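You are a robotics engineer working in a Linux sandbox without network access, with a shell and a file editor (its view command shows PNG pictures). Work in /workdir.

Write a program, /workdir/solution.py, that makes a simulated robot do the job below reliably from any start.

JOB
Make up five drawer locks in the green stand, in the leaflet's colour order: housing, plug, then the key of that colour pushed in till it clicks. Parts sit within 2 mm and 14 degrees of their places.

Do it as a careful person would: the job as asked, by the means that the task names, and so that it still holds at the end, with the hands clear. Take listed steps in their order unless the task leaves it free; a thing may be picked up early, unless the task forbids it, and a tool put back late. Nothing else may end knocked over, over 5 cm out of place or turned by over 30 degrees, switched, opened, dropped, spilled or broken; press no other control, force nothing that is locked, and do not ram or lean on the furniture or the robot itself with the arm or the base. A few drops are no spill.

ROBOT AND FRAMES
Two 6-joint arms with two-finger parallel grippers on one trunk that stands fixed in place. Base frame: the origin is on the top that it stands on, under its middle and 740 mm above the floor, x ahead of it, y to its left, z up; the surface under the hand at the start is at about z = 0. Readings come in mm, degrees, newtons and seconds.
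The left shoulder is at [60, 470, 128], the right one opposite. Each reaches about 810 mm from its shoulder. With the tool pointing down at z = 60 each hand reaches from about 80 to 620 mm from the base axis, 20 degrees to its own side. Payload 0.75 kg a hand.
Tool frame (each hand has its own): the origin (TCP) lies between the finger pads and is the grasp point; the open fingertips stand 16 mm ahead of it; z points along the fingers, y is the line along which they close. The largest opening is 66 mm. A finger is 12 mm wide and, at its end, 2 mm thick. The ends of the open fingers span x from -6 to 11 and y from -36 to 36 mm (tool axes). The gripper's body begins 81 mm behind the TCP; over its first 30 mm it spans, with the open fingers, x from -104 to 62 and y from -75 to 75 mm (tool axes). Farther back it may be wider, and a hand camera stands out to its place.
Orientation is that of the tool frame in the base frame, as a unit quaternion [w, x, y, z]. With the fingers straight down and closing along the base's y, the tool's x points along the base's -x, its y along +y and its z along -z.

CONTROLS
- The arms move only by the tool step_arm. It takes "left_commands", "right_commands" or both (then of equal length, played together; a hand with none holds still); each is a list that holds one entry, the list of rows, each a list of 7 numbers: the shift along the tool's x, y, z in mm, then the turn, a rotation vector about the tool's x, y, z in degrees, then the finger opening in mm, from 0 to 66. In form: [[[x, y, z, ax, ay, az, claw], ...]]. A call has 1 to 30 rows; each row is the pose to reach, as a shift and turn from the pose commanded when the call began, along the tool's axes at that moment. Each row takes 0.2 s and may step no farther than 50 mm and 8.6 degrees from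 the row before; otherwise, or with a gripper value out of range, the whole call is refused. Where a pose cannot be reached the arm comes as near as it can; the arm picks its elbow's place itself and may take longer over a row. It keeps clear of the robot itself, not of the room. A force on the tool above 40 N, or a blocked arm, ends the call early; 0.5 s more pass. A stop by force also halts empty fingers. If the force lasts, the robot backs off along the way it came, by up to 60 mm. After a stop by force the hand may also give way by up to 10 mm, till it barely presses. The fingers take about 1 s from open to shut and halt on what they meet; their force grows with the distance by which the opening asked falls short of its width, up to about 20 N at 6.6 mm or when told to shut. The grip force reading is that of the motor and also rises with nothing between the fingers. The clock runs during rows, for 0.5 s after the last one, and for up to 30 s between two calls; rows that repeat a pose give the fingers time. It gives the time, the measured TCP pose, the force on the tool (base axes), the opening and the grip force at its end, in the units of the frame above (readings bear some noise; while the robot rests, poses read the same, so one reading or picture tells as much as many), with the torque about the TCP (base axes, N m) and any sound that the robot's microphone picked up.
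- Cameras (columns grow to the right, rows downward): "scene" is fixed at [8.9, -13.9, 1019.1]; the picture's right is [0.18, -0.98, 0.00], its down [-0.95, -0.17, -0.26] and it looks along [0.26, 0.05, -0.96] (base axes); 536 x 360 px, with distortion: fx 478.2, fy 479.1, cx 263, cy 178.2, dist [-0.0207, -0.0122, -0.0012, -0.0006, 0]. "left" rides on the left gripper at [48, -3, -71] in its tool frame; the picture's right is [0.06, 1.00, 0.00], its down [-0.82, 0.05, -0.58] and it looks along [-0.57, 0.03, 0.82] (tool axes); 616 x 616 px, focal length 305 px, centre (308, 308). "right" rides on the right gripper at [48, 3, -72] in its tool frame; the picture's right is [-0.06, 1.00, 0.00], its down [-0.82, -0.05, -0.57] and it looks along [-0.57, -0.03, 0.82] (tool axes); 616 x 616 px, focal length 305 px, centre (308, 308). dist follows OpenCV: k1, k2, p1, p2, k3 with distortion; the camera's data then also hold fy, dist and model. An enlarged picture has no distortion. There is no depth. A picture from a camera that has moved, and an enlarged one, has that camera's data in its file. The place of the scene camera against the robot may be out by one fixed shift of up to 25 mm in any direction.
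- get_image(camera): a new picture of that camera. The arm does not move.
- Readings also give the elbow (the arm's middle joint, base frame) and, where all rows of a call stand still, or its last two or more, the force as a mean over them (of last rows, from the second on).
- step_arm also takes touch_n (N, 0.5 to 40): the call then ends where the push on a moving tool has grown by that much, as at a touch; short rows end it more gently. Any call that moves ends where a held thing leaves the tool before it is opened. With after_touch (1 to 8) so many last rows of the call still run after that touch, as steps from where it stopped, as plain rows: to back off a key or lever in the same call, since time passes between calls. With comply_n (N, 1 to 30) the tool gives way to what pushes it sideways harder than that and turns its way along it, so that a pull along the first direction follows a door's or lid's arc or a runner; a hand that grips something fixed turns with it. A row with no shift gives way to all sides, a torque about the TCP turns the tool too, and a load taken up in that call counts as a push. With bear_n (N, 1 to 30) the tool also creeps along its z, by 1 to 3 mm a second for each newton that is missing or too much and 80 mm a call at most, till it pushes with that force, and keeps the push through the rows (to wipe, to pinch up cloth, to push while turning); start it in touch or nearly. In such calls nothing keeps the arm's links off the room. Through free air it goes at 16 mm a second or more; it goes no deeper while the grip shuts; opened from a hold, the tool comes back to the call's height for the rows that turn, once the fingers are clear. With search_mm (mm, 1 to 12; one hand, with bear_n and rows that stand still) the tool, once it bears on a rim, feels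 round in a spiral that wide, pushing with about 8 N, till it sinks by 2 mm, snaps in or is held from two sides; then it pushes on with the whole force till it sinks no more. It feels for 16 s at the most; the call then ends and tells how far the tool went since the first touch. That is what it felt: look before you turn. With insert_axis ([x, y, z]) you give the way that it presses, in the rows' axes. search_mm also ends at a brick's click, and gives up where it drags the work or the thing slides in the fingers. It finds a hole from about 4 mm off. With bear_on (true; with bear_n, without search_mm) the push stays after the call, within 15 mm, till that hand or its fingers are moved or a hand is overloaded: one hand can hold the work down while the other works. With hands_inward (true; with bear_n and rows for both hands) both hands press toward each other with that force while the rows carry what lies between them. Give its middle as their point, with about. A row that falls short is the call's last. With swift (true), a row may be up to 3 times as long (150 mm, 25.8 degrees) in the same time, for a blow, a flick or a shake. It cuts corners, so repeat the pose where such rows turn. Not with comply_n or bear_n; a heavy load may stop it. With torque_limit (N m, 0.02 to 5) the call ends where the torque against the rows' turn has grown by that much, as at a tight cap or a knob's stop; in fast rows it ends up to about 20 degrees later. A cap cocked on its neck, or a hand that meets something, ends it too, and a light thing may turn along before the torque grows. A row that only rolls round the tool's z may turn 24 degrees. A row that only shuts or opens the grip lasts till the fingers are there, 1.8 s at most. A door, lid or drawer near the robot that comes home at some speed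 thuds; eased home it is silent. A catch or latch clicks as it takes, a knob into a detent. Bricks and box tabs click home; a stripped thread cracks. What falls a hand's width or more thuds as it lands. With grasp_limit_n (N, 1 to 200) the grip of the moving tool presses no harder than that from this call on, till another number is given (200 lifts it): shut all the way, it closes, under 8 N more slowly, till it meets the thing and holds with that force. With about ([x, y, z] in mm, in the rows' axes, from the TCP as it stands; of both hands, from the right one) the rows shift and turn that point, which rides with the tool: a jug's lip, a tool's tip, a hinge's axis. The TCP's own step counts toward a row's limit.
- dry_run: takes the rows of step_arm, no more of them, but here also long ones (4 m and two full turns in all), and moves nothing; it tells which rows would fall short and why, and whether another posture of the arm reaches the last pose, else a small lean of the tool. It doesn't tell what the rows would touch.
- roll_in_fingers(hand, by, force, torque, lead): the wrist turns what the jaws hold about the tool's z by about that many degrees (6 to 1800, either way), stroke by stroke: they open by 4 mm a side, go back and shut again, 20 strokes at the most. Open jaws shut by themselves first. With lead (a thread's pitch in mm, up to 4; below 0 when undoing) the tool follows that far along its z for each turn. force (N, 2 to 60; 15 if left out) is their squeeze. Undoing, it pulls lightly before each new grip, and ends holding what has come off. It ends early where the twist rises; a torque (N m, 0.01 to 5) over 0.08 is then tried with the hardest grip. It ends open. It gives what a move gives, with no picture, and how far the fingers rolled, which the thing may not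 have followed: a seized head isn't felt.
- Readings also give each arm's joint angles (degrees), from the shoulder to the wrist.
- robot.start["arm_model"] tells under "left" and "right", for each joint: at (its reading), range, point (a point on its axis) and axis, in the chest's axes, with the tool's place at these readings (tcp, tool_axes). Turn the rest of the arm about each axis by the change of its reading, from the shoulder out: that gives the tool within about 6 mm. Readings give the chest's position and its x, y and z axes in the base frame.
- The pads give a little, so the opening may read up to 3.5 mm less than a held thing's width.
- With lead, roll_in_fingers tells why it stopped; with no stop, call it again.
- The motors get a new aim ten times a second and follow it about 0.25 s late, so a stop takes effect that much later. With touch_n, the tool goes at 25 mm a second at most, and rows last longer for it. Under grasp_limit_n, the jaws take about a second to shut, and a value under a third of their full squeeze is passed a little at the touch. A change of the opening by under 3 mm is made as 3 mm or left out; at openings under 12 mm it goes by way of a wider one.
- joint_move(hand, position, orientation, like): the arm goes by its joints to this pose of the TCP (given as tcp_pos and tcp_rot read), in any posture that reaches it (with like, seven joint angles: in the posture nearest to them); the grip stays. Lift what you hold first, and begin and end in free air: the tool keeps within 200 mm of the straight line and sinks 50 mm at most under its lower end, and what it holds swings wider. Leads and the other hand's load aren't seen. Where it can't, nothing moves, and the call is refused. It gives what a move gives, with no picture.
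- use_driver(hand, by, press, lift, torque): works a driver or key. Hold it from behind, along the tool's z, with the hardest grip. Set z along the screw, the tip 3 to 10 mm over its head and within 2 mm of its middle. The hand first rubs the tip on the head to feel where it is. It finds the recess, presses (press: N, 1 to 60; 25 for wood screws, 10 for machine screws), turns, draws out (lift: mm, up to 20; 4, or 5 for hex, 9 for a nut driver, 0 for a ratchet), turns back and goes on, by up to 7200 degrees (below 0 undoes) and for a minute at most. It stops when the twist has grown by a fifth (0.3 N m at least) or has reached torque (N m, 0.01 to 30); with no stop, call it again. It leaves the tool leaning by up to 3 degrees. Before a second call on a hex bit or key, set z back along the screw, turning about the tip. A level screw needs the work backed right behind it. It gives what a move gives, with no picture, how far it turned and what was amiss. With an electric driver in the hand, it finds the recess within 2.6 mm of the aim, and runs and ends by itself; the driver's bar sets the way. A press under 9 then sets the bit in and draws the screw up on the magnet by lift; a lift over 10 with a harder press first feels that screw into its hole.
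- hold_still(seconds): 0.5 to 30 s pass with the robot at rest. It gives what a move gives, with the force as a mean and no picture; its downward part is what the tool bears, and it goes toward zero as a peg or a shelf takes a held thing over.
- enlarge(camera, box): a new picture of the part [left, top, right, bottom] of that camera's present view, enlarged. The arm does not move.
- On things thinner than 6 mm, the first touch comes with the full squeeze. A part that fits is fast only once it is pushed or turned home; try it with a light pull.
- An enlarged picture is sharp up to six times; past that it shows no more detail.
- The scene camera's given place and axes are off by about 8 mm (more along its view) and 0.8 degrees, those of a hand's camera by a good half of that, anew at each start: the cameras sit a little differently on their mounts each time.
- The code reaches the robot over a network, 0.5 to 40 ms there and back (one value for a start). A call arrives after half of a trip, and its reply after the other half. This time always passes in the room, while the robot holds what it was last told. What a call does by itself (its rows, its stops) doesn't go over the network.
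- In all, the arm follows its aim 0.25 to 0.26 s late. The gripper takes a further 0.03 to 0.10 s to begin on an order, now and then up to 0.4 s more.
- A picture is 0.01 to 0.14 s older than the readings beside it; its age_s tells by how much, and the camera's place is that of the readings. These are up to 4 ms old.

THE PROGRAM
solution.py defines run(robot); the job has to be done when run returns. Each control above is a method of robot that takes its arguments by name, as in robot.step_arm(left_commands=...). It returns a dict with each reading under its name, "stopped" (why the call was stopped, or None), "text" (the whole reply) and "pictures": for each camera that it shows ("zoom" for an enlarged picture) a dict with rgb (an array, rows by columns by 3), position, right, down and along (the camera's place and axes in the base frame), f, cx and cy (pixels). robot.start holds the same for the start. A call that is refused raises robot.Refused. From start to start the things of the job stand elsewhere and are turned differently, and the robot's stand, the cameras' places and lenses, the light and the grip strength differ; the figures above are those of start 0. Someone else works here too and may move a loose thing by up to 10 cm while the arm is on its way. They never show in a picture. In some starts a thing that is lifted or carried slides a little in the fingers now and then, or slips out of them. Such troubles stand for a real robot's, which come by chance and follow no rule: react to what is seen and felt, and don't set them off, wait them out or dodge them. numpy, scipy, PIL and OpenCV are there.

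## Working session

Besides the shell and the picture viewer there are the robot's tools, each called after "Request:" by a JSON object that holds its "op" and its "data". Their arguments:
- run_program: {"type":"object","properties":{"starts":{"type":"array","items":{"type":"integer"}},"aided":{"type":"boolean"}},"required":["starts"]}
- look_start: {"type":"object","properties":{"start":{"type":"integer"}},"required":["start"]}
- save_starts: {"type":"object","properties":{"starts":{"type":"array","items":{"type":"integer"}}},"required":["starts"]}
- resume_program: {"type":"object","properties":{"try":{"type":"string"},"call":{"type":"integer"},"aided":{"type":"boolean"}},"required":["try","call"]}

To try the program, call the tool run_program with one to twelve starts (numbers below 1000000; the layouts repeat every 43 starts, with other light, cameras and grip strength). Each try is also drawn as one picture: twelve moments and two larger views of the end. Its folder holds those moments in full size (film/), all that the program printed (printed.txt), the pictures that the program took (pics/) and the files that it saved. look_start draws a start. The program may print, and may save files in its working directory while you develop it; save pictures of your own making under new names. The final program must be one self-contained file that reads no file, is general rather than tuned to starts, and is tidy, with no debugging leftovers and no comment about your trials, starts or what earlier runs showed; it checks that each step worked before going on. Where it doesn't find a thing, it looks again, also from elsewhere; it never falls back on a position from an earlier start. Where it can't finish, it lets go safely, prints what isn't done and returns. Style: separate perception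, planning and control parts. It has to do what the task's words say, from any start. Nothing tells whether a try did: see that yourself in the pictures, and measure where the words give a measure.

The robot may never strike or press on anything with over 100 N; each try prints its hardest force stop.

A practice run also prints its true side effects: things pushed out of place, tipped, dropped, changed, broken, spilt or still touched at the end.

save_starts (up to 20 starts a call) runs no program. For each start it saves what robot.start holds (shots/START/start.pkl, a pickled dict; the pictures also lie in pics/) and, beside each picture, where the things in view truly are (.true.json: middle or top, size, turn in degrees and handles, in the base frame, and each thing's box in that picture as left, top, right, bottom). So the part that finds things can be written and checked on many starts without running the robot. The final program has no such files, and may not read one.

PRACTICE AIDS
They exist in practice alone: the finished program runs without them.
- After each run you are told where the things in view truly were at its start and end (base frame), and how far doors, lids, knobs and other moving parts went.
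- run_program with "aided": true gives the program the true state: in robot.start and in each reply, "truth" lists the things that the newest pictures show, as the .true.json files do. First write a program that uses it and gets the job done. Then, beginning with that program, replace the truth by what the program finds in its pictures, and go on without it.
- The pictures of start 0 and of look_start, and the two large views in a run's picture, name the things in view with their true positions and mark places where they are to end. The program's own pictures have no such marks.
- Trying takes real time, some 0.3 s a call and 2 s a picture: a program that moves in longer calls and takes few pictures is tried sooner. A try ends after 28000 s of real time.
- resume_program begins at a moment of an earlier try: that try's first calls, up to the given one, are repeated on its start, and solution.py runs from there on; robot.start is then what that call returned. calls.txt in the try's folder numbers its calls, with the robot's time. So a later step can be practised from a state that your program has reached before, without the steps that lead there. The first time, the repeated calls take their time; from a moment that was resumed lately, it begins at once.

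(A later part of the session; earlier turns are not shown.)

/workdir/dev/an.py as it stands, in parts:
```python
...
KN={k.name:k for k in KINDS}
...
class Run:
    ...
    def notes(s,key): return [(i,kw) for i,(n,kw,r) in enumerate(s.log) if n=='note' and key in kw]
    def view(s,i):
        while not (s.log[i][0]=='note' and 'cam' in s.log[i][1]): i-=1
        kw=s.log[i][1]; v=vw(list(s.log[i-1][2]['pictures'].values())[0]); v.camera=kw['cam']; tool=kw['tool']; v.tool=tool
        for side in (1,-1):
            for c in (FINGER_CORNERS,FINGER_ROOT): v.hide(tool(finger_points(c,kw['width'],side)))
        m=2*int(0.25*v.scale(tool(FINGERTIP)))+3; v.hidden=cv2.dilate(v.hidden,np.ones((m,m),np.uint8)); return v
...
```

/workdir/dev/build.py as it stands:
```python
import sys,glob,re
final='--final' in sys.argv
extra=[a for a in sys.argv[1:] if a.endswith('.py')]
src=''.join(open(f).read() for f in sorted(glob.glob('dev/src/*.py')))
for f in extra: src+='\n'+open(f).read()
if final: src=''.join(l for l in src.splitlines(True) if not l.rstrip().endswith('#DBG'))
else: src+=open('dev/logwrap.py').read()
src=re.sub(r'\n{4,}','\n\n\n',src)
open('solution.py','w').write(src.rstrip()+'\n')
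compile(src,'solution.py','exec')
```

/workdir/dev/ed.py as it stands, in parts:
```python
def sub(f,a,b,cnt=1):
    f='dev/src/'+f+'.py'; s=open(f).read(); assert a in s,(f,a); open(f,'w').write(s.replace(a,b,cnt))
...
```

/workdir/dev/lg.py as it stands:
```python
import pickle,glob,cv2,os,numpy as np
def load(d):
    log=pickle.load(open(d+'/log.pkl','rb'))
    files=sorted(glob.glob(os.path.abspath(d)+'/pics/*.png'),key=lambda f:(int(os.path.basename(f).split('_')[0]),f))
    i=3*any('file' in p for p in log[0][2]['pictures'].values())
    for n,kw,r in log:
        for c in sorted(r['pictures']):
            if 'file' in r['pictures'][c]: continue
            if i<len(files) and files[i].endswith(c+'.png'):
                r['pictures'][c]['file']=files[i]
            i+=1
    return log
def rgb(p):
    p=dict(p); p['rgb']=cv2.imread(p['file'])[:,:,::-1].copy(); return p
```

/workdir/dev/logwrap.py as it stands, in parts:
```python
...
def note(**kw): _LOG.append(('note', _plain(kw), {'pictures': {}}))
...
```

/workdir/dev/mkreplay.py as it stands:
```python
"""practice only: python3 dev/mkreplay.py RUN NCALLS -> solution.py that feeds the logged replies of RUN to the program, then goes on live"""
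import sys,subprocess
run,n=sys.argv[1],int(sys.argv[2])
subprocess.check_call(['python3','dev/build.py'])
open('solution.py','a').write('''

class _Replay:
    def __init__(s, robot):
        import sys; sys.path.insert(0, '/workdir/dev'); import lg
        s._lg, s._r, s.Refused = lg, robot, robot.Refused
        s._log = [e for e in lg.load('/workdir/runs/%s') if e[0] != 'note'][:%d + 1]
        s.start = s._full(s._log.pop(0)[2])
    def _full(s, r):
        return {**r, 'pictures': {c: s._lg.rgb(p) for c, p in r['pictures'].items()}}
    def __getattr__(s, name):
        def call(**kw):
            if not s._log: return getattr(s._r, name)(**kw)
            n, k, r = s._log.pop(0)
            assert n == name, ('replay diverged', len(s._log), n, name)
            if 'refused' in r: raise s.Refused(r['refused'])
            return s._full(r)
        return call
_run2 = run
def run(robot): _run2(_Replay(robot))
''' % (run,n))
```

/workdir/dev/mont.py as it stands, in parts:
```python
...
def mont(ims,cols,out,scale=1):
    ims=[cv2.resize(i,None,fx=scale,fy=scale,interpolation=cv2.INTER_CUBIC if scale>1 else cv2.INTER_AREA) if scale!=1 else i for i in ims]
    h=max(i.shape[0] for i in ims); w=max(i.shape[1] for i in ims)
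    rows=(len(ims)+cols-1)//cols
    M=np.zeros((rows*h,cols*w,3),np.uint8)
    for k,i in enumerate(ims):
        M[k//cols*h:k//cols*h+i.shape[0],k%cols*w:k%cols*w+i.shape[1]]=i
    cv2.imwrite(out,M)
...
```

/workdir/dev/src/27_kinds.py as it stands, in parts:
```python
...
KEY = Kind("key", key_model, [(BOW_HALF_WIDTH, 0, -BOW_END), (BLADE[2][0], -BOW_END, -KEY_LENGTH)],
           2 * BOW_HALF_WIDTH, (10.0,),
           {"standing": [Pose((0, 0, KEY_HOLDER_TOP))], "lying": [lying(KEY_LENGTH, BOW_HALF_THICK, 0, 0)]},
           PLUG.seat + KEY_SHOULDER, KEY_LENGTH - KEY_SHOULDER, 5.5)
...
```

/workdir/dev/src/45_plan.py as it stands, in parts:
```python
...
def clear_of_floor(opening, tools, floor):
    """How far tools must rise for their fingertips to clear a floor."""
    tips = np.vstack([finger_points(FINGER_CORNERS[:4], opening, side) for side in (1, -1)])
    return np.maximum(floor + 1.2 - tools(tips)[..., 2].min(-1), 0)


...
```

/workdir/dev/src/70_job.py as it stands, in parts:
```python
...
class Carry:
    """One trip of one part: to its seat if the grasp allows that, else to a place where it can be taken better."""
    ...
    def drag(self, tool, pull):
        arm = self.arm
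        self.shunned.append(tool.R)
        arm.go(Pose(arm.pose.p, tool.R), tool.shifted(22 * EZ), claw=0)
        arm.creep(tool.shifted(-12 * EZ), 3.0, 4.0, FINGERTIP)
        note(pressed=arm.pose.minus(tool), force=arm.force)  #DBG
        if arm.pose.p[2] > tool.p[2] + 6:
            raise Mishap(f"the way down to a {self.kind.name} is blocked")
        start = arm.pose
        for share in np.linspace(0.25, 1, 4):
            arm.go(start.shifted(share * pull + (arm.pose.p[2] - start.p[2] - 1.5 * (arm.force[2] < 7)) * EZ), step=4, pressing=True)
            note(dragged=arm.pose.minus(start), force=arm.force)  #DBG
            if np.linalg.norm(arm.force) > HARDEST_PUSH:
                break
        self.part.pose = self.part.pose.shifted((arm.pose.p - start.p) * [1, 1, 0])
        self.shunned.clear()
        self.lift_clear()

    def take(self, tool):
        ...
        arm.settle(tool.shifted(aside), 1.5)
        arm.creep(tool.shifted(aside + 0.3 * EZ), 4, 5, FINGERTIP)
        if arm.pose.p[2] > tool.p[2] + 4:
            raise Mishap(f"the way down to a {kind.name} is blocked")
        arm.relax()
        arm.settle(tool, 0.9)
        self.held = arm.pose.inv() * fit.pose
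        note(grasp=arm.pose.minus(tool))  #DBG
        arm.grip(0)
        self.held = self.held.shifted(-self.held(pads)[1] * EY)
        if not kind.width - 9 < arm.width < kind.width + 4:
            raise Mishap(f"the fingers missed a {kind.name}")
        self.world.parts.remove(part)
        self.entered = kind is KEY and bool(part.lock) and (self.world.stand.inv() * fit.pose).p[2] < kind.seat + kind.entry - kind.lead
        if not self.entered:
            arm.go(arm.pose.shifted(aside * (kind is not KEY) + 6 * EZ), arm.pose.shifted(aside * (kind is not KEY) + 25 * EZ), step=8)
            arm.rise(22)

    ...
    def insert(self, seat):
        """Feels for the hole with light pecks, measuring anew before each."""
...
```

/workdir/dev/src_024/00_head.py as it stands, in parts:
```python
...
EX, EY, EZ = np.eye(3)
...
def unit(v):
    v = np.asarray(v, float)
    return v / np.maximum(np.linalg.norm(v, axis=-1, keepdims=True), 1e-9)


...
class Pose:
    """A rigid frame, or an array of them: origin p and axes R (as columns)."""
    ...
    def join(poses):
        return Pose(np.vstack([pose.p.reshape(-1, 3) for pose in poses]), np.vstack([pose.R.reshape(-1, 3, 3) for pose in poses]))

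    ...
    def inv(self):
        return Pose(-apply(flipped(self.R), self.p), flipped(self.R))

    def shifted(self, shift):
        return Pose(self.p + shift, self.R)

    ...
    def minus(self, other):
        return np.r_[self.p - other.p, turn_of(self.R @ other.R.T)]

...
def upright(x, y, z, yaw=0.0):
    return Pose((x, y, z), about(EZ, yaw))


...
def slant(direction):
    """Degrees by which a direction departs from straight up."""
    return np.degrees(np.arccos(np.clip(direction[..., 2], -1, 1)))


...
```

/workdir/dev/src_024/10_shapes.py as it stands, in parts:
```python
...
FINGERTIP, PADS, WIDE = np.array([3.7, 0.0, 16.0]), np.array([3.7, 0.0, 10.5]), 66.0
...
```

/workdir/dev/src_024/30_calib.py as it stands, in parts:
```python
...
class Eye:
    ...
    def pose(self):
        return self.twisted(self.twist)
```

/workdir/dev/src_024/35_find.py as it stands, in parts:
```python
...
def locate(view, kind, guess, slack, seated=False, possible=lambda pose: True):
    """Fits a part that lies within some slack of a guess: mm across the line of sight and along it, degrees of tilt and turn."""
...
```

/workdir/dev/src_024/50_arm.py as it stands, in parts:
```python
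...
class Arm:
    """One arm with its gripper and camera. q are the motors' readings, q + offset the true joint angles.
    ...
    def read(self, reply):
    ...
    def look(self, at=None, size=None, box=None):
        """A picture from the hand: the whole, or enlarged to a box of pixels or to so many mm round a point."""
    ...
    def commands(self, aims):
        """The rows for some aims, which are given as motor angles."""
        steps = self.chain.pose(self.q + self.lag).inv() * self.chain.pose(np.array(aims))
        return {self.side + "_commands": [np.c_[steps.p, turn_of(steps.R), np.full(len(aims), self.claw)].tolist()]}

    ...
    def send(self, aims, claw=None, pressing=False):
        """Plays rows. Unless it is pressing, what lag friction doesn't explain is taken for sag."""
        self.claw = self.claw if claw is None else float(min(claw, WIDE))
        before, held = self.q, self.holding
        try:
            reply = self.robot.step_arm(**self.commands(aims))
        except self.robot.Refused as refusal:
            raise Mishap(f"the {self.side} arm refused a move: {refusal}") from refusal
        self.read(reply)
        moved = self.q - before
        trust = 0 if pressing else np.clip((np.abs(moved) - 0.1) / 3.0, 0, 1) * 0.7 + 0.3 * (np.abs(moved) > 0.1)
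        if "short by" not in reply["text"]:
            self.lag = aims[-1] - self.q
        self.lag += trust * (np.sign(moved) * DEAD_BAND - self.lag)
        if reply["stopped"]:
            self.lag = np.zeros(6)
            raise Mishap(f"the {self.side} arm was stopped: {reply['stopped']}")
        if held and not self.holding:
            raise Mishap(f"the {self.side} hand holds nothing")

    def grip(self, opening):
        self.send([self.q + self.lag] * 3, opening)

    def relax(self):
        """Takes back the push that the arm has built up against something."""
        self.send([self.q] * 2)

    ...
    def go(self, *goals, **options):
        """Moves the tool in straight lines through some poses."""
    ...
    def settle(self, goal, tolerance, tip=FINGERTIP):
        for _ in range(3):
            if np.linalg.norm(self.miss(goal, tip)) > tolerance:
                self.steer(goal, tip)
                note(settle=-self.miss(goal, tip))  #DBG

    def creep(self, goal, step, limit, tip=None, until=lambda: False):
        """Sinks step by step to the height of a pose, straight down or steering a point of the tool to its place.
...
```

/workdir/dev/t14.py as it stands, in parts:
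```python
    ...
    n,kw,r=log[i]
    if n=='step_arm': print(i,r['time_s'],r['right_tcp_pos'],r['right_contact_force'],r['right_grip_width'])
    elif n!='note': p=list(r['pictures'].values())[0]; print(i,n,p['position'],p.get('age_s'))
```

```bash
cd /workdir; python3 - <<'EOF'
import sys; sys.path.insert(0,'dev'); from ed import *
sub('50_arm','''        self.claw = self.claw if claw is None else float(min(claw, WIDE))
        before, held = self.q, self.holding
''','''        before, held = self.q, self.holding and claw is None
        self.claw = self.claw if claw is None else float(min(claw, WIDE))
''')
sub('70_job','''        arm.go(Pose(arm.pose.p, tool.R), tool.shifted(22 * EZ), claw=0)
''','''        arm.grip(0)
        arm.go(Pose(arm.pose.p, tool.R), tool.shifted(22 * EZ))
''')
EOF
cat dev/ed.py; python3 dev/mkreplay.py 024_start24 750
```

```text
def sub(f,a,b,cnt=1):
    f='dev/src/'+f+'.py'; s=open(f).read(); assert a in s,(f,a); open(f,'w').write(s.replace(a,b,cnt))
def between(f,a,b,new):
    f='dev/src/'+f+'.py'; s=open(f).read(); i=s.index(a); j=s.index(b,i) if b else len(s); open(f,'w').write(s[:i]+new+s[j:])
```

Request:
{"op": "resume_program", "data": {"try": "024_start24", "call": 750, "aided": true}}

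```text
start 24: the program ran to its end; ended at 1436 s after 304 calls; force stops 0; side effects: none; picture: runs/027_start24/film.png
truly, at the start (base frame, mm): drawer lock housing middle [308.0, 327.0, 10.0], turned -13.0 degrees; green-capped plug middle [269.0, -133.0, 17.0], turned -20.0 degrees; drawer lock housing middle [233.0, 134.0, 12.0], turned 85.0 degrees; blue-capped plug middle [427.0, 103.0, 17.0], turned -105.0 degrees; drawer lock housing middle [195.0, 32.0, 12.0], turned -105.0 degrees; white-capped plug middle [319.0, 100.0, 17.0], turned 12.0 degrees; drawer lock housing middle [262.0, -7.0, 12.0], turned 118.0 degrees; red-capped plug middle [442.0, -35.0, 17.0], turned 161.0 degrees; drawer lock housing middle [420.0, -128.0, 12.0], turned 153.0 degrees; yellow-capped plug middle [401.0, 315.0, 17.0], turned -109.0 degrees; green key middle [386.0, -246.0, 31.0], turned -94.0 degrees; blue key middle [379.0, -354.0, 31.0], turned -94.0 degrees; white key middle [384.0, -282.0, 31.0], turned -94.0 degrees; red key middle [388.0, -210.0, 31.0], turned -94.0 degrees; yellow key middle [381.0, -318.0, 31.0], turned -94.0 degrees; plug holder middle [371.0, 263.0, 12.0], turned -87.0 degrees
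truly, at the end (base frame, mm): drawer lock housing middle [315.0, 20.0, 35.0], turned 90.0 degrees; green-capped plug middle [315.0, 19.0, 34.0], turned 87.0 degrees; drawer lock housing middle [315.0, -30.0, 35.0], turned 90.0 degrees; blue-capped plug middle [315.0, -30.0, 34.0], turned -90.0 degrees; drawer lock housing middle [315.0, -80.0, 35.0], turned 90.0 degrees; white-capped plug middle [315.0, -80.0, 34.0], turned 93.0 degrees; drawer lock housing middle [315.0, -130.0, 35.0], turned 90.0 degrees; drawer lock housing middle [315.0, -180.0, 35.0], turned 89.0 degrees; yellow-capped plug middle [315.0, -180.0, 34.0], turned 87.0 degrees; green key middle [315.0, 19.0, 50.0], turned -94.0 degrees; blue key middle [315.0, -30.0, 50.0], turned -89.0 degrees; white key middle [316.0, -80.0, 50.0], turned -87.0 degrees; red key middle [316.0, -130.0, 50.0], turned -91.0 degrees; yellow key middle [357.0, -207.0, 26.0], turned -80.0 degrees; key holder middle [384.0, -282.0, 16.0], turned -93.0 degrees; plug holder middle [371.0, 263.0, 12.0], turned -87.0 degrees
the right arm was stopped: stopped in row 2 (right hand): the held thing left the tool; the commanded pose is now the measured one
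the right arm was stopped: stopped in row 5 (right hand): the held thing left the tool; the commanded pose is now the measured one
the right arm was stopped: stopped in row 7 (right hand): the held thing left the tool; the commanded pose is now the measured one
a key is no longer where it was seen
Not done: the key of the yellow lock
```

```bash
cd /workdir; export OMP_NUM_THREADS=1 OPENBLAS_NUM_THREADS=1; python3 dev/tl.py 027_start24 1740 9999 | cut -c1-600; cat dev/pv.py; ls runs/027_start24/pics | head -8
```

```text
g(-0.1 -0.3 -0.2) STOP stopped in row 2 (right hand): the held thing left the tool; 
1746 !!the right arm was stopped: stopped in row 2 (right hand): the held thing left the tool; the commanded pose is now the measured one 
1797 SURVEY 2 parts 3 boards 
1798 c764 t1011 PICK key l cinf (475.5 -156.2 2.2) lean4 DRAG r c-125 lean20(-37.4 25.0) saw[kr71/3] 
1813 c766 t1033 PICK key l cinf (476.2 -158.2 3.6) lean1 DRAG r c-142 lean20(-37.4 25.0) press(0.6 1.0 0.3)9N dr(-8.1 6.4 0.4)-1N dr(-17.5 10.9 0.3)1N dr(-28.5 18.0 0.1)-0N dr(-34.8 24.5 0.0)2N 
1847 c784 t1055 PICK key r c150 (441.4 -133.7 3.6) lean1 saw[kr72/6] 
1860 c786 t1059 PICK key r c145 (446.7 -134.7 2.0) lean5 2nd59(0.1 0.0 1.3) g(-0.5 -0.1 0.6) H68 REST(164.0 -144.2 3.0) c132 H72 down(-0.2 -0.3 0.1) 
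1897 c807 t1084 PICK key r c51 (163.8 -144.8 3.1) lean40 saw[kr78/2] 
1909 c810 t1092 PICK key r c41 (163.8 -143.3 2.6) lean43 2nd57(-0.1 0.2 -0.9) g(-0.2 0.7 1.1) H50(4.1 -0.4 19.7 0.6 45.2 0.9) REST(164.0 -215.8 3.0) c119 H49(1.7 0.5 -4.9 -2.4 2.1 -0.9) STOP stopped in row 5 (right hand): the held thing left the tool; 
1951 !!the right arm was stopped: stopped in row 5 (right hand): the held thing left the tool; the commanded pose is now the measured one 
1987 SURVEY 2 parts 3 boards 
1988 c845 t1130 PICK key r c62 (150.9 -230.8 2.2) lean38 saw[kr75/3] 
2000 c847 t1137 PICK key r c40 (153.1 -232.6 3.7) lean42 2nd54(0.0 -0.0 -0.9) g(0.1 0.1 2.0) H61(5.0 -0.1 2.4 -1.4 -1.0 0.2) SEAT c21 H75 S70 H78 S77 peck10.9(-1.0 -0.9) <snap> drv1.7 S49 IN75/82(-1.8 2.1 -1.0 1.8) 
2077 c885 t1181 PICK key r c5 (374.3 -317.4 59.0) lean2 S84 saw[ky81/1 k-32/29] 
2097 c887 t1185 PICK key r c-7 (375.4 -317.1 59.0) lean1 2nd66(-0.1 0.4 -0.7) g(0.1 0.2 2.0) H67 SEAT c2 STOP stopped in row 7 (right hand): the held thing left the tool; 
2131 !!the right arm was stopped: stopped in row 7 (right hand): the held thing left the tool; the commanded pose is now the measured one S53 IN42/8(1.2 3.3 32.6 0.5) S49 IN29/9(1.2 1.6 2.7 -1.9) 
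2183 SURVEY 0 parts 3 boards 
2292 SURVEY 0 parts 3 boards 
2407 SURVEY 1 parts 3 boards 
2408 c996 t1307 PICK key l cinf (351.1 -211.3 4.2) lean8 DRAG l cinf lean0(44.1 8.8) S78 S66 saw[p-37/34 p-36/77] 
2424 !!a key is no longer where it was seen S54 IN43/8(3.6 2.7 31.3 1.6) S52 IN29/8(1.3 -3.4 -0.8 -6.5) 
2489 SURVEY 0 parts 3 boards 
2609 SURVEY 0 parts 3 boards 
# show the pictures before given note indices with the fitted models
from an import *
R=Run(sys.argv[1]); ims=[]; ids=[int(a) for a in sys.argv[2:] if a.isdigit()]
for i in ids:
    v=R.view(i); im=np.clip(v.rgb[:,:,::-1]*1.3,0,255).astype(np.uint8); im[v.hidden>0]//=2
    j=i
    while 'cam' not in R.log[j][1]: j-=1
    j+=1; kind=None
    for k in range(j,0,-1):
        if R.log[k][0]=='note' and 'pick' in R.log[k][1]: kind=KN[R.log[k][1]['kind']]; break
    def dr(kind,p,seated=False,col=(0,255,255)):
        if '-n' not in sys.argv: draw(v,placed(kind.model(1.5,seated=seated)(p.inv()(v.camera.p)),p),im,col)
    st=None
    while j<len(R.log) and R.log[j][0]=='note':
        kw=R.log[j][1]; j+=1
        if 'found' in kw:
            for k,c,p,s in kw['found']: dr(KN[k],p)
            dr(kind,kw['inspected'],col=(255,0,255))
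        if 'second' in kw: dr(kind,kw['second'])
        if 'held' in kw: dr(kind,v.tool*kw['held'])
        if 'refit' in kw and abs(kw['refit'].p[2]-44)<6: st=kw['refit']; draw(v,placed(stand_model()(st.inv()(v.camera.p)),st),im,(255,255,0))
        if 'seated' in kw and st: dr(KN[kw['kind']],st*kw['seated'],True)
    cv2.putText(im,str(i),(5,25),0,.8,(0,0,255),2); ims.append(im)
mont(ims,min(len(ims),3 if len(ims)!=4 else 2) if len(ims)<7 else 4,'view/m1.png',.8 if len(ims)<7 else .65)
1001_zoom.json
1001_zoom.png
1002_zoom.json
1002_zoom.png
1003_zoom.json
1003_zoom.png
1005_zoom.json
1005_zoom.png
```

View /workdir/runs/027_start24/film.png

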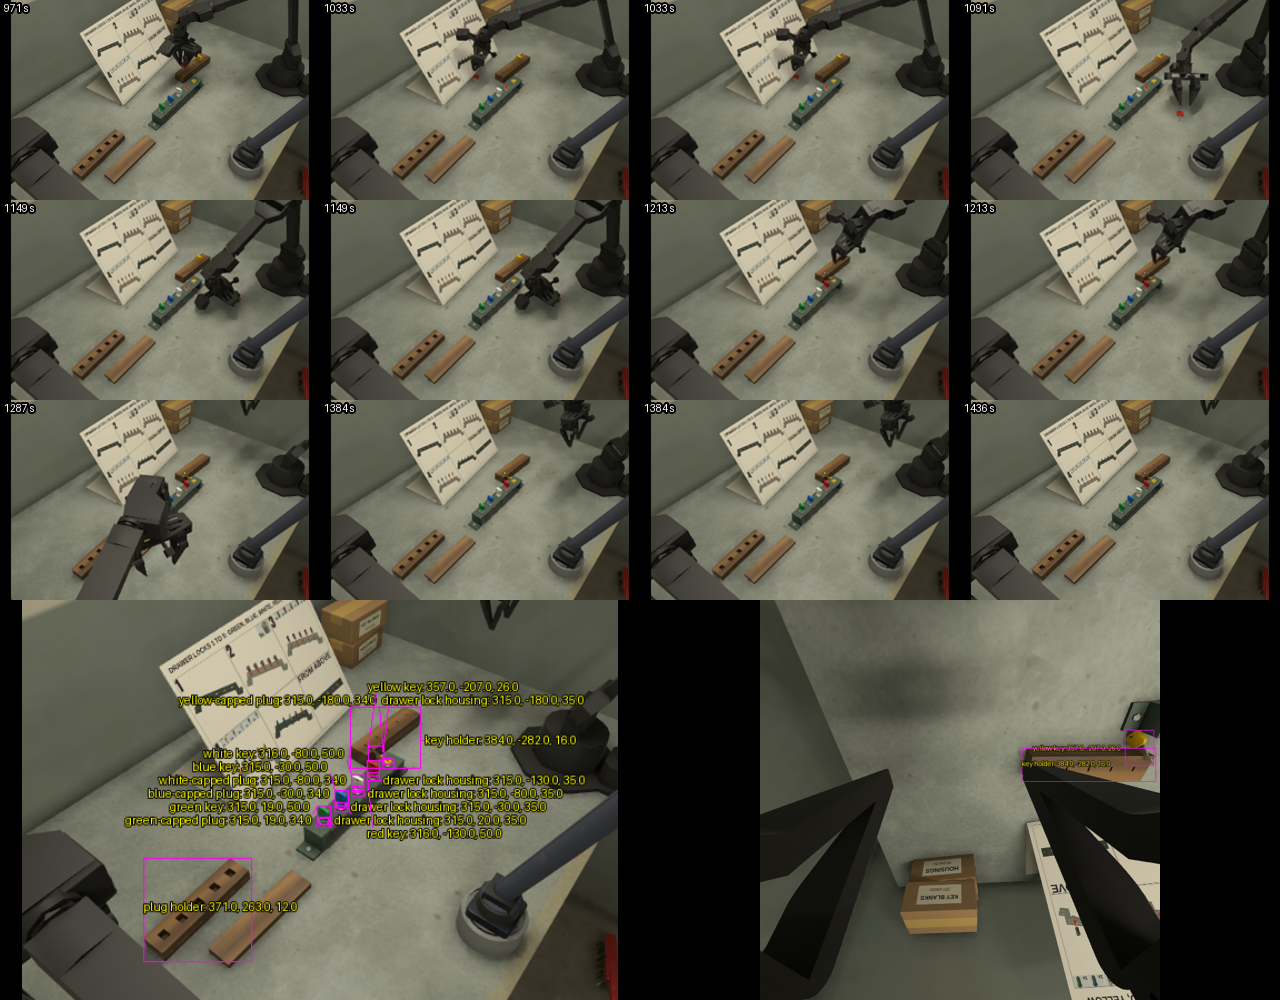

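```bash
cd /workdir; export OMP_NUM_THREADS=1 OPENBLAS_NUM_THREADS=1; cat dev/slip.py; cat > dev/slip2.py <<'EOF'
from an import *
rows=[]
for d in sorted(glob.glob('runs/019_*')+glob.glob('runs/02[0-47]_*')):
    if not os.path.exists(d+'/log.pkl'): continue
    R=Run(d); kind=None; held=None; prev=None
    for i,(n,kw,r) in enumerate(R.log):
        if n=='note' and 'pick' in kw: kind=kw['kind']; side=kw['side']; held=None
        if n=='note' and 'held' in kw: held=kw['held']
        if n=='step_arm' and r.get('stopped') and 'held thing' in r['stopped'] and not (d.startswith('runs/027') and i<1750):
            s=list(kw)[0].split('_')[0]; rows_=np.array(kw[s+'_commands'][0])
            print(d,i,kind,s,r['stopped'][:18],'rows',len(rows_),'from',prev[s+'_tcp_pos'],'w',prev[s+'_grip_width'],'ff',prev[s+'_finger_force'],'to',r[s+'_tcp_pos'],r.get('heard'), held and ('pad in key frame',held.inv()(PADS).round(1),'key x in tool',held.R[:,0].round(2),'z',held.R[:,2].round(2)))
        if n=='step_arm' and 'refused' not in r: prev=r
EOF
python3 dev/slip2.py
```

```text
from an import *
f=lambda a:'('+' '.join('%.1f'%x for x in np.ravel(a))+')'
for d in sorted(sum([glob.glob('runs/%s*'%a) for a in sys.argv[1:]],[])):
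    R=Run(d)
    for i,(n,kw,r) in enumerate(R.log):
        if 'left the tool' in str(r.get('stopped')):
            print('==',d,i); side='left' if 'left_commands' in kw else 'right'
            pk=[k for j,k in R.notes('pick') if j<i][-1]; js=[j for j in range(i-14,i+3) if R.log[j][0]=='step_arm'][-7:]
            c=pk['part'](KN[pk['kind']].middle); T=min(R.log[js[0]][2]['truth'],key=lambda t:np.linalg.norm(np.array(t['centre'])-c))['name']
            for j in js:
                r=R.log[j][2]; t=min([t for t in r['truth'] if t['name']==T],key=lambda t:np.linalg.norm(np.array(t['centre'])-r[side+'_tcp_pos']),default={})
                print(j,r['time_s'],f(r[side+'_tcp_pos']),r[side+'_grip_width'],r[side+'_finger_force'],f(r[side+'_contact_force']),len(R.log[j][1].get(side+'_commands',[[]])[0]),r.get('heard'),T,t.get('centre'),t.get('yaw'),t.get('tilt'))
runs/021_start1 1175 key right stopped in row 4 ( rows 27 from [196.5, -241.5, 110.0] w 23.1 ff 32.7 to [203.1, -217.0, 150.6] None ('pad in key frame', array([ 1.5,  0.4, -7.3]), 'key x in tool', array([-0.92,  0.01, -0.39]), 'z', array([ 0.39, -0.01, -0.92]))
runs/023_start10 1695 key right stopped in row 3 ( rows 11 from [227.2, -225.7, 116.7] w 23.3 ff 27.3 to [265.4, -166.3, 134.7] None ('pad in key frame', array([ 1. ,  0.1, -9.5]), 'key x in tool', array([-0.94,  0.01,  0.33]), 'z', array([-0.33,  0.  , -0.94]))
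runs/023_start19 1525 key right stopped in row 2 ( rows 2 from [234.2, -293.0, 85.2] w 23.4 ff 27.7 to [235.7, -294.3, 108.2] None None
runs/024_start24 1743 key right stopped in row 2 ( rows 2 from [390.3, -201.8, 80.6] w 23.5 ff 23.0 to [391.7, -203.1, 105.2] None None
runs/024_start26 1530 key right stopped in row 12  rows 12 from [203.9, -383.2, 108.4] w 23.4 ff 28.7 to [310.8, -75.1, 121.0] None ('pad in key frame', array([ -0.2,  -0.1, -11. ]), 'key x in tool', array([-1.  ,  0.  , -0.02]), 'z', array([ 0.02,  0.02, -1.  ]))
runs/027_start24 1948 key right stopped in row 5 ( rows 5 from [166.1, -216.1, 60.5] w 22.1 ff 23.0 to [163.2, -213.5, 24.1] None ('pad in key frame', array([-11.7,   0.3,  -8.1]), 'key x in tool', array([0.11, 0.02, 0.99]), 'z', array([-0.99,  0.01,  0.11]))
runs/027_start24 2128 key right stopped in row 7 ( rows 7 from [384.9, -311.6, 106.4] w 23.2 ff 23.0 to [316.7, -171.1, 127.8] None ('pad in key frame', array([-1.1, -0. , -7.4]), 'key x in tool', array([-1.  , -0.01, -0.01]), 'z', array([ 0.01,  0.01, -1.  ]))
```

```bash
cd /workdir; export OMP_NUM_THREADS=1 OPENBLAS_NUM_THREADS=1; cat > dev/slip3.py <<'EOF'
from an import *
from collections import Counter
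C=Counter()
for d in sorted(glob.glob('runs/02[1-4]_*')):
    if not os.path.exists(d+'/log.pkl'): continue
    R=Run(d); k=9; out=[]
    for i,(n,kw,r) in enumerate(R.log):
        if n=='note' and 'grasp' in kw: k=0
        if n=='note' and ('creep' in kw): k=9
        if n=='note' and 'held' in kw:
            if k<2:
                kind=KN[kw['kind']]; g=kw['guess']; h=kw['held']; p=g.inv()(PADS); sh=h(p)-g(p); rot=h.minus(g)[3:]
                C[kw['kind'],k]+=1
                if np.abs(sh).max()>(2.8 if k==0 else 1.5) or np.abs(rot[:2]).max()>(8 if k==0 else 4): out.append('%s%d@%d sh%s rot%s'%(kw['kind'][0],k,i,sh.round(1),rot.round(0)))
            k+=1
    print(d[5:],'; '.join(out))
print(C)
EOF
python3 dev/slip3.py
```

```text
021_start1 k0@1353 sh[5.8 0.1 3.3] rot[ 1. -3.  1.]
021_start4 
022_start17 p0@1313 sh[-0.2 -0.2  0.3] rot[ -1. -22.  -2.]; p0@1488 sh[-3.2  0.6 -0.7] rot[ 12.  -0. -17.]; k0@2305 sh[0.5 0.8 1. ] rot[ 1. -8.  1.]; k0@2652 sh[-5.1 -0.1  5.5] rot[-2.  1.  1.]
022_start30 
022_start31 
022_start6 p0@1040 sh[ 0.6 -0.2  0.4] rot[12.  3. 10.]
023_start10 p1@821 sh[-0.3  0.2  2.6] rot[-2.  0. -2.]; k0@1863 sh[ 6.  -0.1  4.9] rot[-0. -1.  0.]
023_start19 
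023_start2 h0@627 sh[-9.  -0.4  0.5] rot[ 5. 47.  9.]; h1@854 sh[0.5 0.  1.8] rot[-1.  0. -1.]
023_start25 
023_start30 h1@373 sh[-0.3  0.   1.6] rot[  0.   0. -15.]; p0@1083 sh[ 2.9 -0.4  0.4] rot[-1.  1.  1.]; p1@1146 sh[-0.1  0.   1.7] rot[-1.  0. -0.]; k1@1544 sh[ 0.2 -0.1  2.8] rot[-0. -0. -0.]
023_start5 
024_start22 
024_start23 
024_start24 
024_start26 k0@1335 sh[ 0.3 -0.1  4.4] rot[2. 1. 0.]; k1@1341 sh[-1.2 -0.   2.4] rot[-1.  1. -1.]; k0@1615 sh[7.2 0.9 5.3] rot[ 0. -9. -2.]
024_start27 p1@676 sh[-0.7  0.1  1.6] rot[ 1.  0. -0.]
024_start34 
024_start37 
024_start7 
Counter({('housing', 0): 121, ('housing', 1): 120, ('plug', 0): 115, ('plug', 1): 115, ('key', 0): 101, ('key', 1): 98})
```

```bash
cd /workdir; export OMP_NUM_THREADS=1 OPENBLAS_NUM_THREADS=1; python3 - <<'EOF'
import sys; sys.path.insert(0,'dev')
import lg,glob,os
f=sorted(glob.glob('runs/027_start24/pics/*.png'),key=lambda f:int(os.path.basename(f).split('_')[0])); print(len(f),f[:5])
L=lg.load('runs/027_start24'); P=[(i,c,p.get('file')) for i,(n,kw,r) in enumerate(L) for c,p in r['pictures'].items() if i>1740]; print(len(P),P[:3],P[-2:])
print([(i,list(kw)[0]) for i,(n,kw,r) in enumerate(L) if n=='note' and 1850<i<2030 and list(kw)[0] in('second','held','inspected')])
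EOF
```

```text
140 ['runs/027_start24/pics/806_zoom.png', 'runs/027_start24/pics/807_zoom.png', 'runs/027_start24/pics/808_zoom.png', 'runs/027_start24/pics/810_zoom.png', 'runs/027_start24/pics/811_zoom.png']
140 [(1748, 'zoom', '/workdir/runs/027_start24/pics/810_zoom.png'), (1751, 'zoom', '/workdir/runs/027_start24/pics/811_zoom.png'), (1754, 'zoom', '/workdir/runs/027_start24/pics/812_zoom.png')] [(2575, 'zoom', None), (2578, 'zoom', None)]
[(1859, 'inspected'), (1869, 'second'), (1883, 'held'), (1888, 'held'), (1908, 'inspected'), (1918, 'second'), (1942, 'held'), (1947, 'held'), (1999, 'inspected'), (2009, 'second'), (2025, 'held')]
```

```bash
cd /workdir; export OMP_NUM_THREADS=1 OPENBLAS_NUM_THREADS=1; sed -i "s/    i=3\*any.*/    i=0/" dev/lg.py; python3 dev/pv.py 027_start24 1883 1918 1942 1947 2009 2025
```

```text
(no output)
```

View /workdir/view/m1.png

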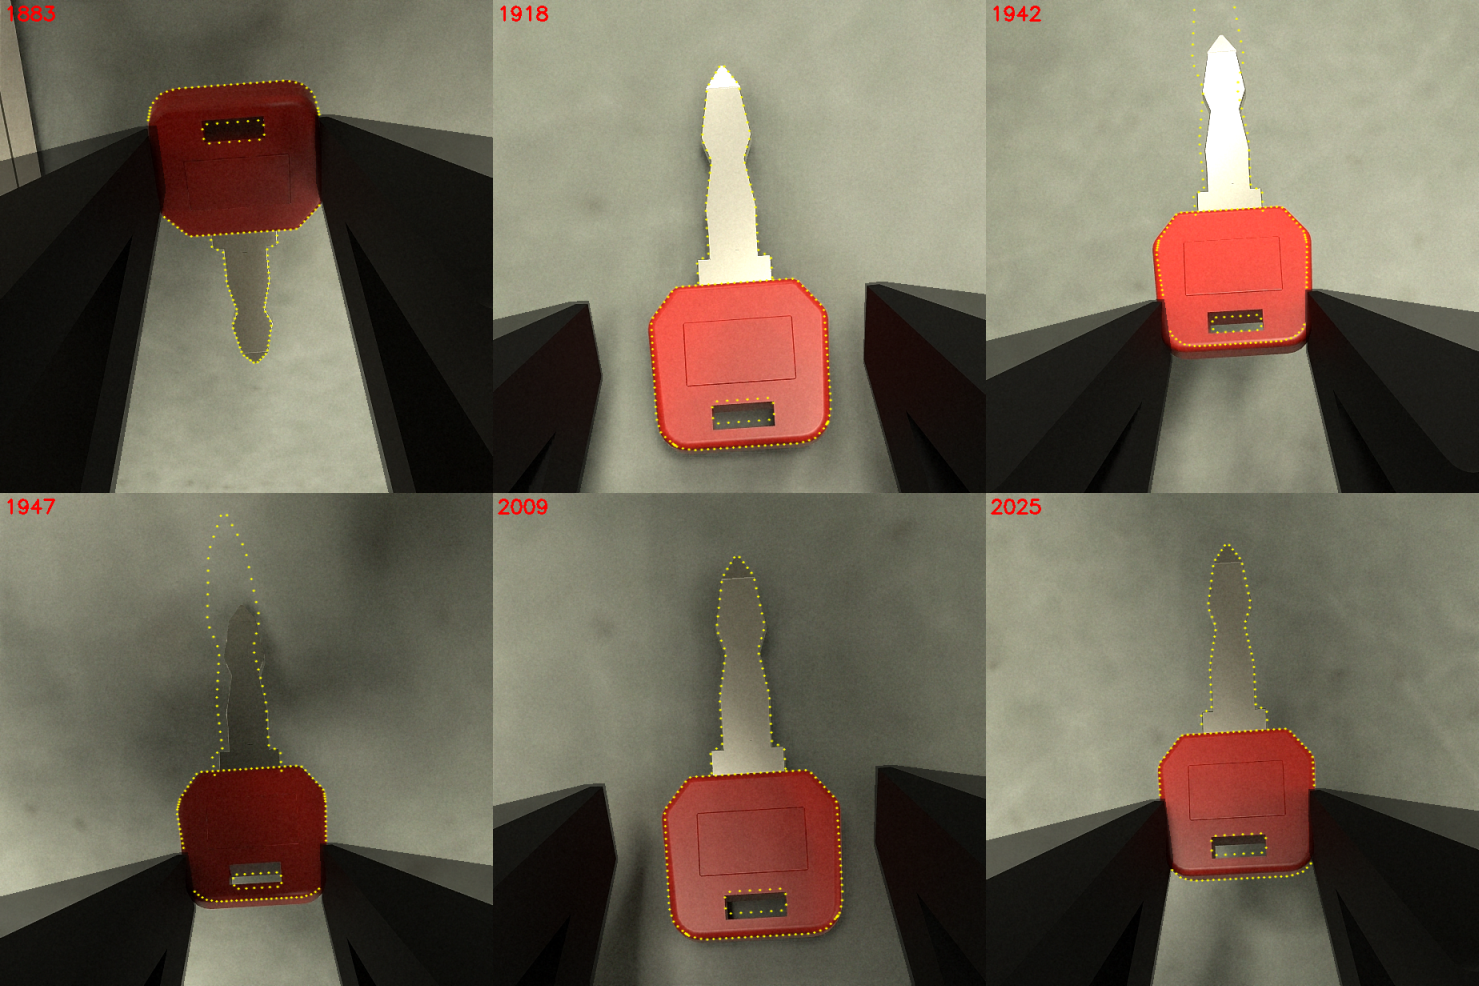

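```bash
cd /workdir; export OMP_NUM_THREADS=1 OPENBLAS_NUM_THREADS=1; cat > dev/t42.py <<'EOF'
from an import *
tips=np.array([(8.6,0,16),(-1.2,0,15.4)])
for d in ['021_start1','022_start17','023_start10','023_start19','024_start26','027_start24']:
    R=Run(d); pk=None; first=False
    for i,(n,kw,r) in enumerate(R.log):
        if n!='note': continue
        if 'pick' in kw: pk=kw
        if 'second' in kw: sec=kw
        if 'grasp' in kw: first=True; g=kw['grasp']; ig=i
        if 'held' in kw and pk['kind']=='key' and slant(pk['part'].R[:,2])>45 and first:
            first=False
            rr=[r for n,k,r in R.log[ig-1:ig+4] if n=='step_arm']; s=pk['side']
            print(d,i,'lean %.0f'%slant(-pk['pick'].R[:,2]),'tipz %.1f'%pk['pick'](tips)[:,2].min(),'2nd',sec['shift'].round(1),'g',g[:3].round(1),'guess',kw['guess'].inv()(tips)[:,[0,2]].round(1).tolist(),'fit',kw['held'].inv()(tips)[:,[0,2]].round(1).tolist(),'s%.2f'%kw['score'],'keyx.z %.0f'%pk['part'].R[2,0],[(r[s+'_tcp_pos'][2],r[s+'_grip_width'],r[s+'_contact_force'][2]) for r in rr])
EOF
python3 dev/t42.py
```

```text
021_start1 1298 lean 2 tipz 1.4 2nd [-0.2 -0.1  1.3] g [-0.6  0.5 -0.9] guess [[2.3, -4.4], [1.7, -14.2]] fit [[2.2, -4.3], [1.5, -14.1]] s0.69 keyx.z -1 [(17.5, 33.0, 0.1), (17.6, 23.1, 0.3), (44.9, 23.1, -3.9), (65.6, 23.1, -3.7)]
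021_start1 1353 lean 42 tipz 1.2 2nd [ 0.1 -0.  -0.3] g [-0.1  0.9  0. ] guess [[-4.0, -18.2], [1.7, -10.2]] fit [[-2.9, -11.7], [3.2, -4.0]] s0.69 keyx.z -1 [(8.9, 32.5, 0.8), (8.8, 22.3, 0.2), (32.2, 22.3, -2.9), (54.2, 22.3, -3.8)]
022_start17 2305 lean 6 tipz 45.6 2nd [-0.9  4.   3.9] g [ 0.3  0.8 -3.1] guess [[4.9, -3.1], [5.6, -12.9]] fit [[3.2, -3.3], [5.3, -12.9]] s0.62 keyx.z -1 [(64.6, 32.9, -0.9), (63.9, 23.5, -0.6), (86.6, 23.5, -3.4), (108.6, 23.5, -3.8)]
022_start17 2652 lean 49 tipz 1.3 2nd [ 0.4 -4.9 -2.7] g [-0.7 -0.1  0.4] guess [[1.8, -11.0], [-5.9, -17.1]] fit [[2.1, -3.6], [-5.7, -9.5]] s0.73 keyx.z -1 [(17.7, 33.1, -1.2), (17.8, 22.3, 0.2), (43.2, 22.3, -5.1), (65.3, 22.3, -4.8)]
023_start10 1801 lean 1 tipz 1.4 2nd [-0.3  0.3  0.5] g [-1.5 -0.1  0.8] guess [[0.6, -3.9], [-0.0, -13.6]] fit [[0.5, -4.2], [-0.2, -14.0]] s0.57 keyx.z -1 [(23.9, 23.1, 0.4), (50.5, 23.1, -3.5), (72.8, 23.1, -4.3)]
023_start10 1863 lean 43 tipz 1.5 2nd [-0.2  0.3 -1.5] g [ 0.  -0.2 -0.5] guess [[-4.1, -17.4], [2.2, -9.8]] fit [[-3.5, -9.6], [2.8, -2.1]] s0.64 keyx.z -1 [(19.4, 33.1, -1.2), (19.5, 22.1, 0.4), (46.2, 22.1, -4.7), (67.9, 22.1, -4.0)]
024_start26 1615 lean 41 tipz 47.4 2nd [0.4 0.2 2.6] g [1.  0.2 1.7] guess [[-6.7, -16.3], [-0.5, -8.7]] fit [[-5.5, -7.7], [1.7, -1.1]] s0.60 keyx.z -1 [(70.3, 21.8, -0.2), (92.9, 21.8, -3.2), (115.9, 21.8, -3.4)]
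027_start24 1883 lean 5 tipz 1.3 2nd [0.1 0.  1.3] g [-0.5 -0.1  0.6] guess [[0.8, -5.9], [-0.2, -15.6]] fit [[2.0, -5.9], [0.6, -15.6]] s0.68 keyx.z -1 [(16.4, 23.5, -0.5), (37.7, 23.5, -3.8), (59.6, 23.5, -4.6)]
027_start24 1942 lean 43 tipz 1.3 2nd [-0.1  0.2 -0.9] g [-0.2  0.7  1.1] guess [[-5.5, -18.2], [0.5, -10.4]] fit [[-10.9, -14.2], [-12.2, -4.5]] s0.50 keyx.z -1 [(8.0, 22.4, 7.5), (33.4, 22.1, -4.3), (56.5, 22.1, -4.4)]
027_start24 2025 lean 42 tipz 1.2 2nd [ 0.  -0.  -0.9] g [0.1 0.1 2. ] guess [[-5.1, -17.3], [0.8, -9.4]] fit [[-3.9, -11.8], [2.1, -4.0]] s0.61 keyx.z -1 [(8.8, 32.9, 1.2), (9.2, 22.4, 0.6), (33.1, 22.4, -3.7), (56.2, 22.4, -3.2)]
```

```bash
cd /workdir; sed -i "s#subprocess.check_call(\['python3','dev/build.py'\])#subprocess.check_call(['python3','dev/build.py']+sys.argv[3:])#; s#        s.start = s._full#        globals()['_REPLAYING'] = s._log\n        s.start = s._full#" dev/mkreplay.py; cat > dev/x_look.py <<'EOF'
_grip = Arm.grip
def _grip2(self, opening):
    live = not _REPLAYING and opening == 0
    if live: self.look(self.pose(PADS), 80); note(probe='before')
    _grip(self, opening)
    if live:
        self.look(self.pose(PADS), 80); note(probe='after')
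        self.go(self.pose.shifted(6 * EZ), step=8)
        self.look(self.pose(PADS), 80); note(probe='lifted')
        self.go(self.pose.shifted(20 * EZ), step=8)
        self.look(self.pose(PADS), 80); note(probe='lifted')
        raise SystemExit
Arm.grip = _grip2
EOF
sed -n 805,812p runs/027_start24/calls.txt; python3 dev/mkreplay.py 027_start24 807 dev/x_look.py
```

```text
805 1082.6 s step_arm
806 1083.7 s step_arm
807 1084.6 s step_arm
808 1091.0 s step_arm
809 1092.3 s step_arm
810 1092.3 s enlarge
811 1094.8 s dry_run
812 1095.7 s step_arm
```

Request:
{"op": "resume_program", "data": {"try": "027_start24", "call": 807, "aided": true}}

```text
start 24: the program ran to its end; ended at 1140 s after 22 calls; force stops 0; side effects: none; picture: runs/028_start24/film.png
truly, at the start (base frame, mm): drawer lock housing middle [308.0, 327.0, 10.0], turned -13.0 degrees; green-capped plug middle [269.0, -133.0, 17.0], turned -20.0 degrees; drawer lock housing middle [233.0, 134.0, 12.0], turned 85.0 degrees; blue-capped plug middle [427.0, 103.0, 17.0], turned -105.0 degrees; drawer lock housing middle [195.0, 32.0, 12.0], turned -105.0 degrees; white-capped plug middle [319.0, 100.0, 17.0], turned 12.0 degrees; drawer lock housing middle [262.0, -7.0, 12.0], turned 118.0 degrees; red-capped plug middle [442.0, -35.0, 17.0], turned 161.0 degrees; drawer lock housing middle [420.0, -128.0, 12.0], turned 153.0 degrees; yellow-capped plug middle [401.0, 315.0, 17.0], turned -109.0 degrees; green key middle [386.0, -246.0, 31.0], turned -94.0 degrees; blue key middle [379.0, -354.0, 31.0], turned -94.0 degrees; white key middle [384.0, -282.0, 31.0], turned -94.0 degrees; red key middle [388.0, -210.0, 31.0], turned -94.0 degrees; yellow key middle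 [381.0, -318.0, 31.0], turned -94.0 degrees; plug holder middle [371.0, 263.0, 12.0], turned -87.0 degrees
truly, at the end (base frame, mm): drawer lock housing middle [315.0, 20.0, 35.0], turned 90.0 degrees; green-capped plug middle [315.0, 19.0, 34.0], turned 87.0 degrees; drawer lock housing middle [315.0, -30.0, 35.0], turned 90.0 degrees; blue-capped plug middle [315.0, -30.0, 34.0], turned -90.0 degrees; drawer lock housing middle [315.0, -80.0, 35.0], turned 90.0 degrees; white-capped plug middle [315.0, -80.0, 34.0], turned 93.0 degrees; drawer lock housing middle [315.0, -130.0, 35.0], turned 90.0 degrees; red-capped plug middle [315.0, -130.0, 34.0], turned 87.0 degrees; drawer lock housing middle [315.0, -180.0, 35.0], turned 89.0 degrees; yellow-capped plug middle [315.0, -180.0, 34.0], turned 87.0 degrees; green key middle [315.0, 19.0, 50.0], turned -94.0 degrees; blue key middle [315.0, -30.0, 50.0], turned -89.0 degrees; white key middle [316.0, -80.0, 50.0], turned -87.0 degrees; red key middle [148.0, -99.0, 3.0], turned 68.0 degrees; yellow key middle [382.0, -318.0, 31.0], turned -93.0 degrees; key holder middle [384.0, -282.0, 16.0], turned -93.0 degrees
the right arm was stopped: stopped in row 2 (right hand): the held thing left the tool; the commanded pose is now the measured one
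Not done: the key of the red lock, the key of the yellow lock
```

```bash
cd /workdir; export OMP_NUM_THREADS=1 OPENBLAS_NUM_THREADS=1; cat > dev/t43.py <<'EOF'
from an import *
R=Run(sys.argv[1]); ims=[]
for i,kw in R.notes('probe'):
    v=R.view(i); im=np.clip(v.rgb[:,:,::-1]*1.3,0,255).astype(np.uint8); cv2.putText(im,kw['probe'],(5,25),0,.8,(0,0,255),2); ims.append(im)
    print(kw,v.tool.p,R.log[i-2][2].get('right_grip_width'),R.log[i-2][2].get('right_contact_force'),[t for t in R.log[i-2][2].get('truth',[]) if t['name']=='red key'])
mont(ims,4,'view/m1.png',.62)
EOF
python3 dev/t43.py 028_start24 | cut -c1-330
```

```text
{'probe': 'before'} [ 164.17 -142.26   14.03] None None [{'name': 'red key', 'centre': [155.0, -120.0, 3.0], 'size': [6.0, 25.0, 56.0], 'yaw': 54.0, 'tilt': 90, 'foot_top_z': [0.0, 6.0]}]
{'probe': 'after'} [ 164.28 -142.27   13.89] None None [{'name': 'red key', 'centre': [152.0, -110.0, 3.0], 'size': [6.0, 25.0, 56.0], 'yaw': 15.0, 'tilt': 90, 'foot_top_z': [0.0, 6.0]}]
{'probe': 'lifted'} [ 165.12 -142.2    20.75] None None [{'name': 'red key', 'centre': [153.0, -110.0, 10.0], 'size': [6.0, 25.0, 56.0], 'yaw': 18.0, 'tilt': 90, 'foot_top_z': [7.0, 13.0]}]
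{'probe': 'lifted'} [ 165.09 -141.32   40.32] None None [{'name': 'red key', 'centre': [153.0, -110.0, 30.0], 'size': [6.0, 25.0, 56.0], 'yaw': 24.0, 'tilt': 90, 'foot_top_z': [27.0, 33.0]}]
```

View /workdir/view/m1.png

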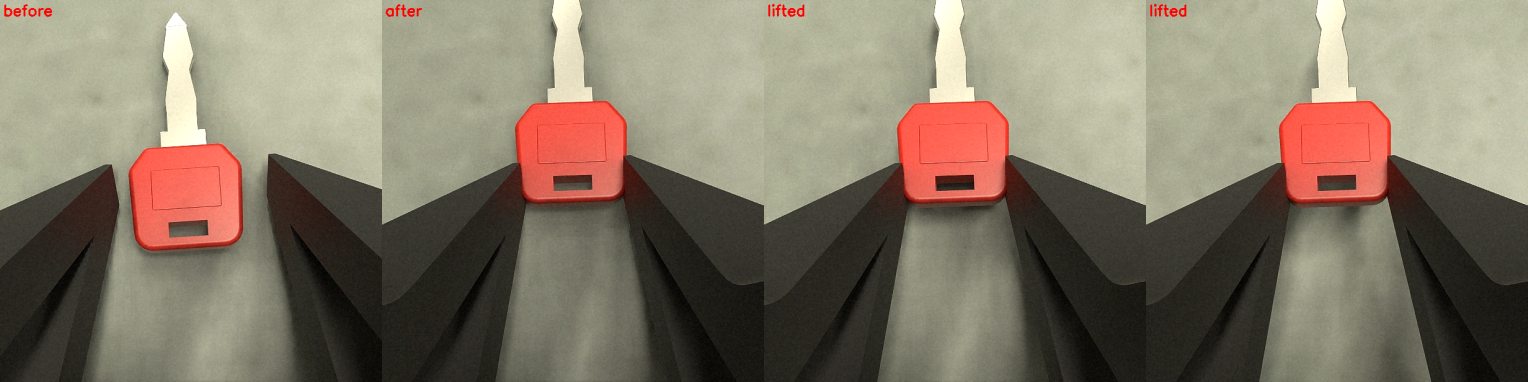

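```bash
cd /workdir; cat > dev/x_look.py <<'EOF'
_take = Carry.take
VARIANTS = [(42, 10, 0, 200), (42, 10, 0, 6), (42, 4, 0, 200), (42, 14, 0, 200), (42, 10, -2, 200), (30, 10, 0, 200), (35, 7, 0, 200), (50, 10, 0, 200), (20, 10, 0, 200)]
def _take2(self, tool):
    if _REPLAYING: return _take(self, tool)
    arm, pose = self.arm, self.part.pose
    if pose.R[2, 0] > 0: pose = pose * upright(0, 0, 0, 180)
    tips = np.array([(8.6, 0, 16), (-1.2, 0, 15.4)])
    for lean, depth, dz, limit in VARIANTS:
        pose = locate(arm.look(pose(KEY.middle), 110), KEY, pose, (3, 1.5, 2, 5)).pose
        along = unit(-pose.R[:, 2] * [1, 1, 0]); y = np.cross(EZ, along); y *= np.sign(y @ tool.R[:, 1])
        z = np.sin(np.radians(lean)) * along - np.cos(np.radians(lean)) * EZ
        t = Pose(pose(-depth * EZ) * [1, 1, 0] + 2.95 * EZ, np.c_[np.cross(y, z), y, z]) * Pose(-PADS)
        t = t.shifted(EZ * clear_of_floor(33, t, 0.0))
        arm.go(t.shifted(25 * EZ), claw=33); arm.creep(t.shifted(14 * EZ), 8, 6, FINGERTIP)
        f = locate(arm.look(pose(KEY.middle), 70), KEY, pose, (1.2, 1.5, 2, 4)).pose
        t = t.shifted(f(-10 * EZ) - pose(-10 * EZ)); pose = f
        arm.settle(t, 1.5); arm.creep(t.shifted((0.3 + dz) * EZ), 3, 3, FINGERTIP); fz = arm.force[2]; arm.relax(); arm.settle(t, 0.9)
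        v = arm.look(pose(KEY.middle), 90); note(probe='before'); a = locate(v, KEY, pose, (1.2, 1.5, 2, 4)).pose; here = arm.pose
        arm.claw = 0.0
        arm.read(arm.robot.step_arm(**arm.commands([arm.q + arm.lag] * 3), grasp_limit_n=limit))
        w1 = arm.width
        if limit < 200: arm.read(arm.robot.step_arm(**arm.commands([arm.q + arm.lag] * 3), grasp_limit_n=200))
        v = arm.look(pose(KEY.middle), 90); note(probe=str((lean, depth, dz, limit)))
        b = max((locate(v, KEY, a.shifted(s * along), (2, 1.5, 3, 5)) for s in (0, 4, 8, 12)), key=lambda f: f.evidence)
        print((lean, depth, dz, limit), 'tips', a.inv()(here(tips))[:, [0, 2]].round(1).tolist(), 'fz %.1f' % fz, 'moved', (a.inv() * b.pose)(-10 * EZ).round(1) + 10 * EZ, 'score %.2f' % b.score, w1, arm.width)
        pose = b.pose
        arm.grip(33); arm.go(arm.pose.shifted(35 * EZ))
    raise SystemExit
Carry.take = _take2
EOF
python3 dev/mkreplay.py 027_start24 807 dev/x_look.py
```

```text
(no output)
```

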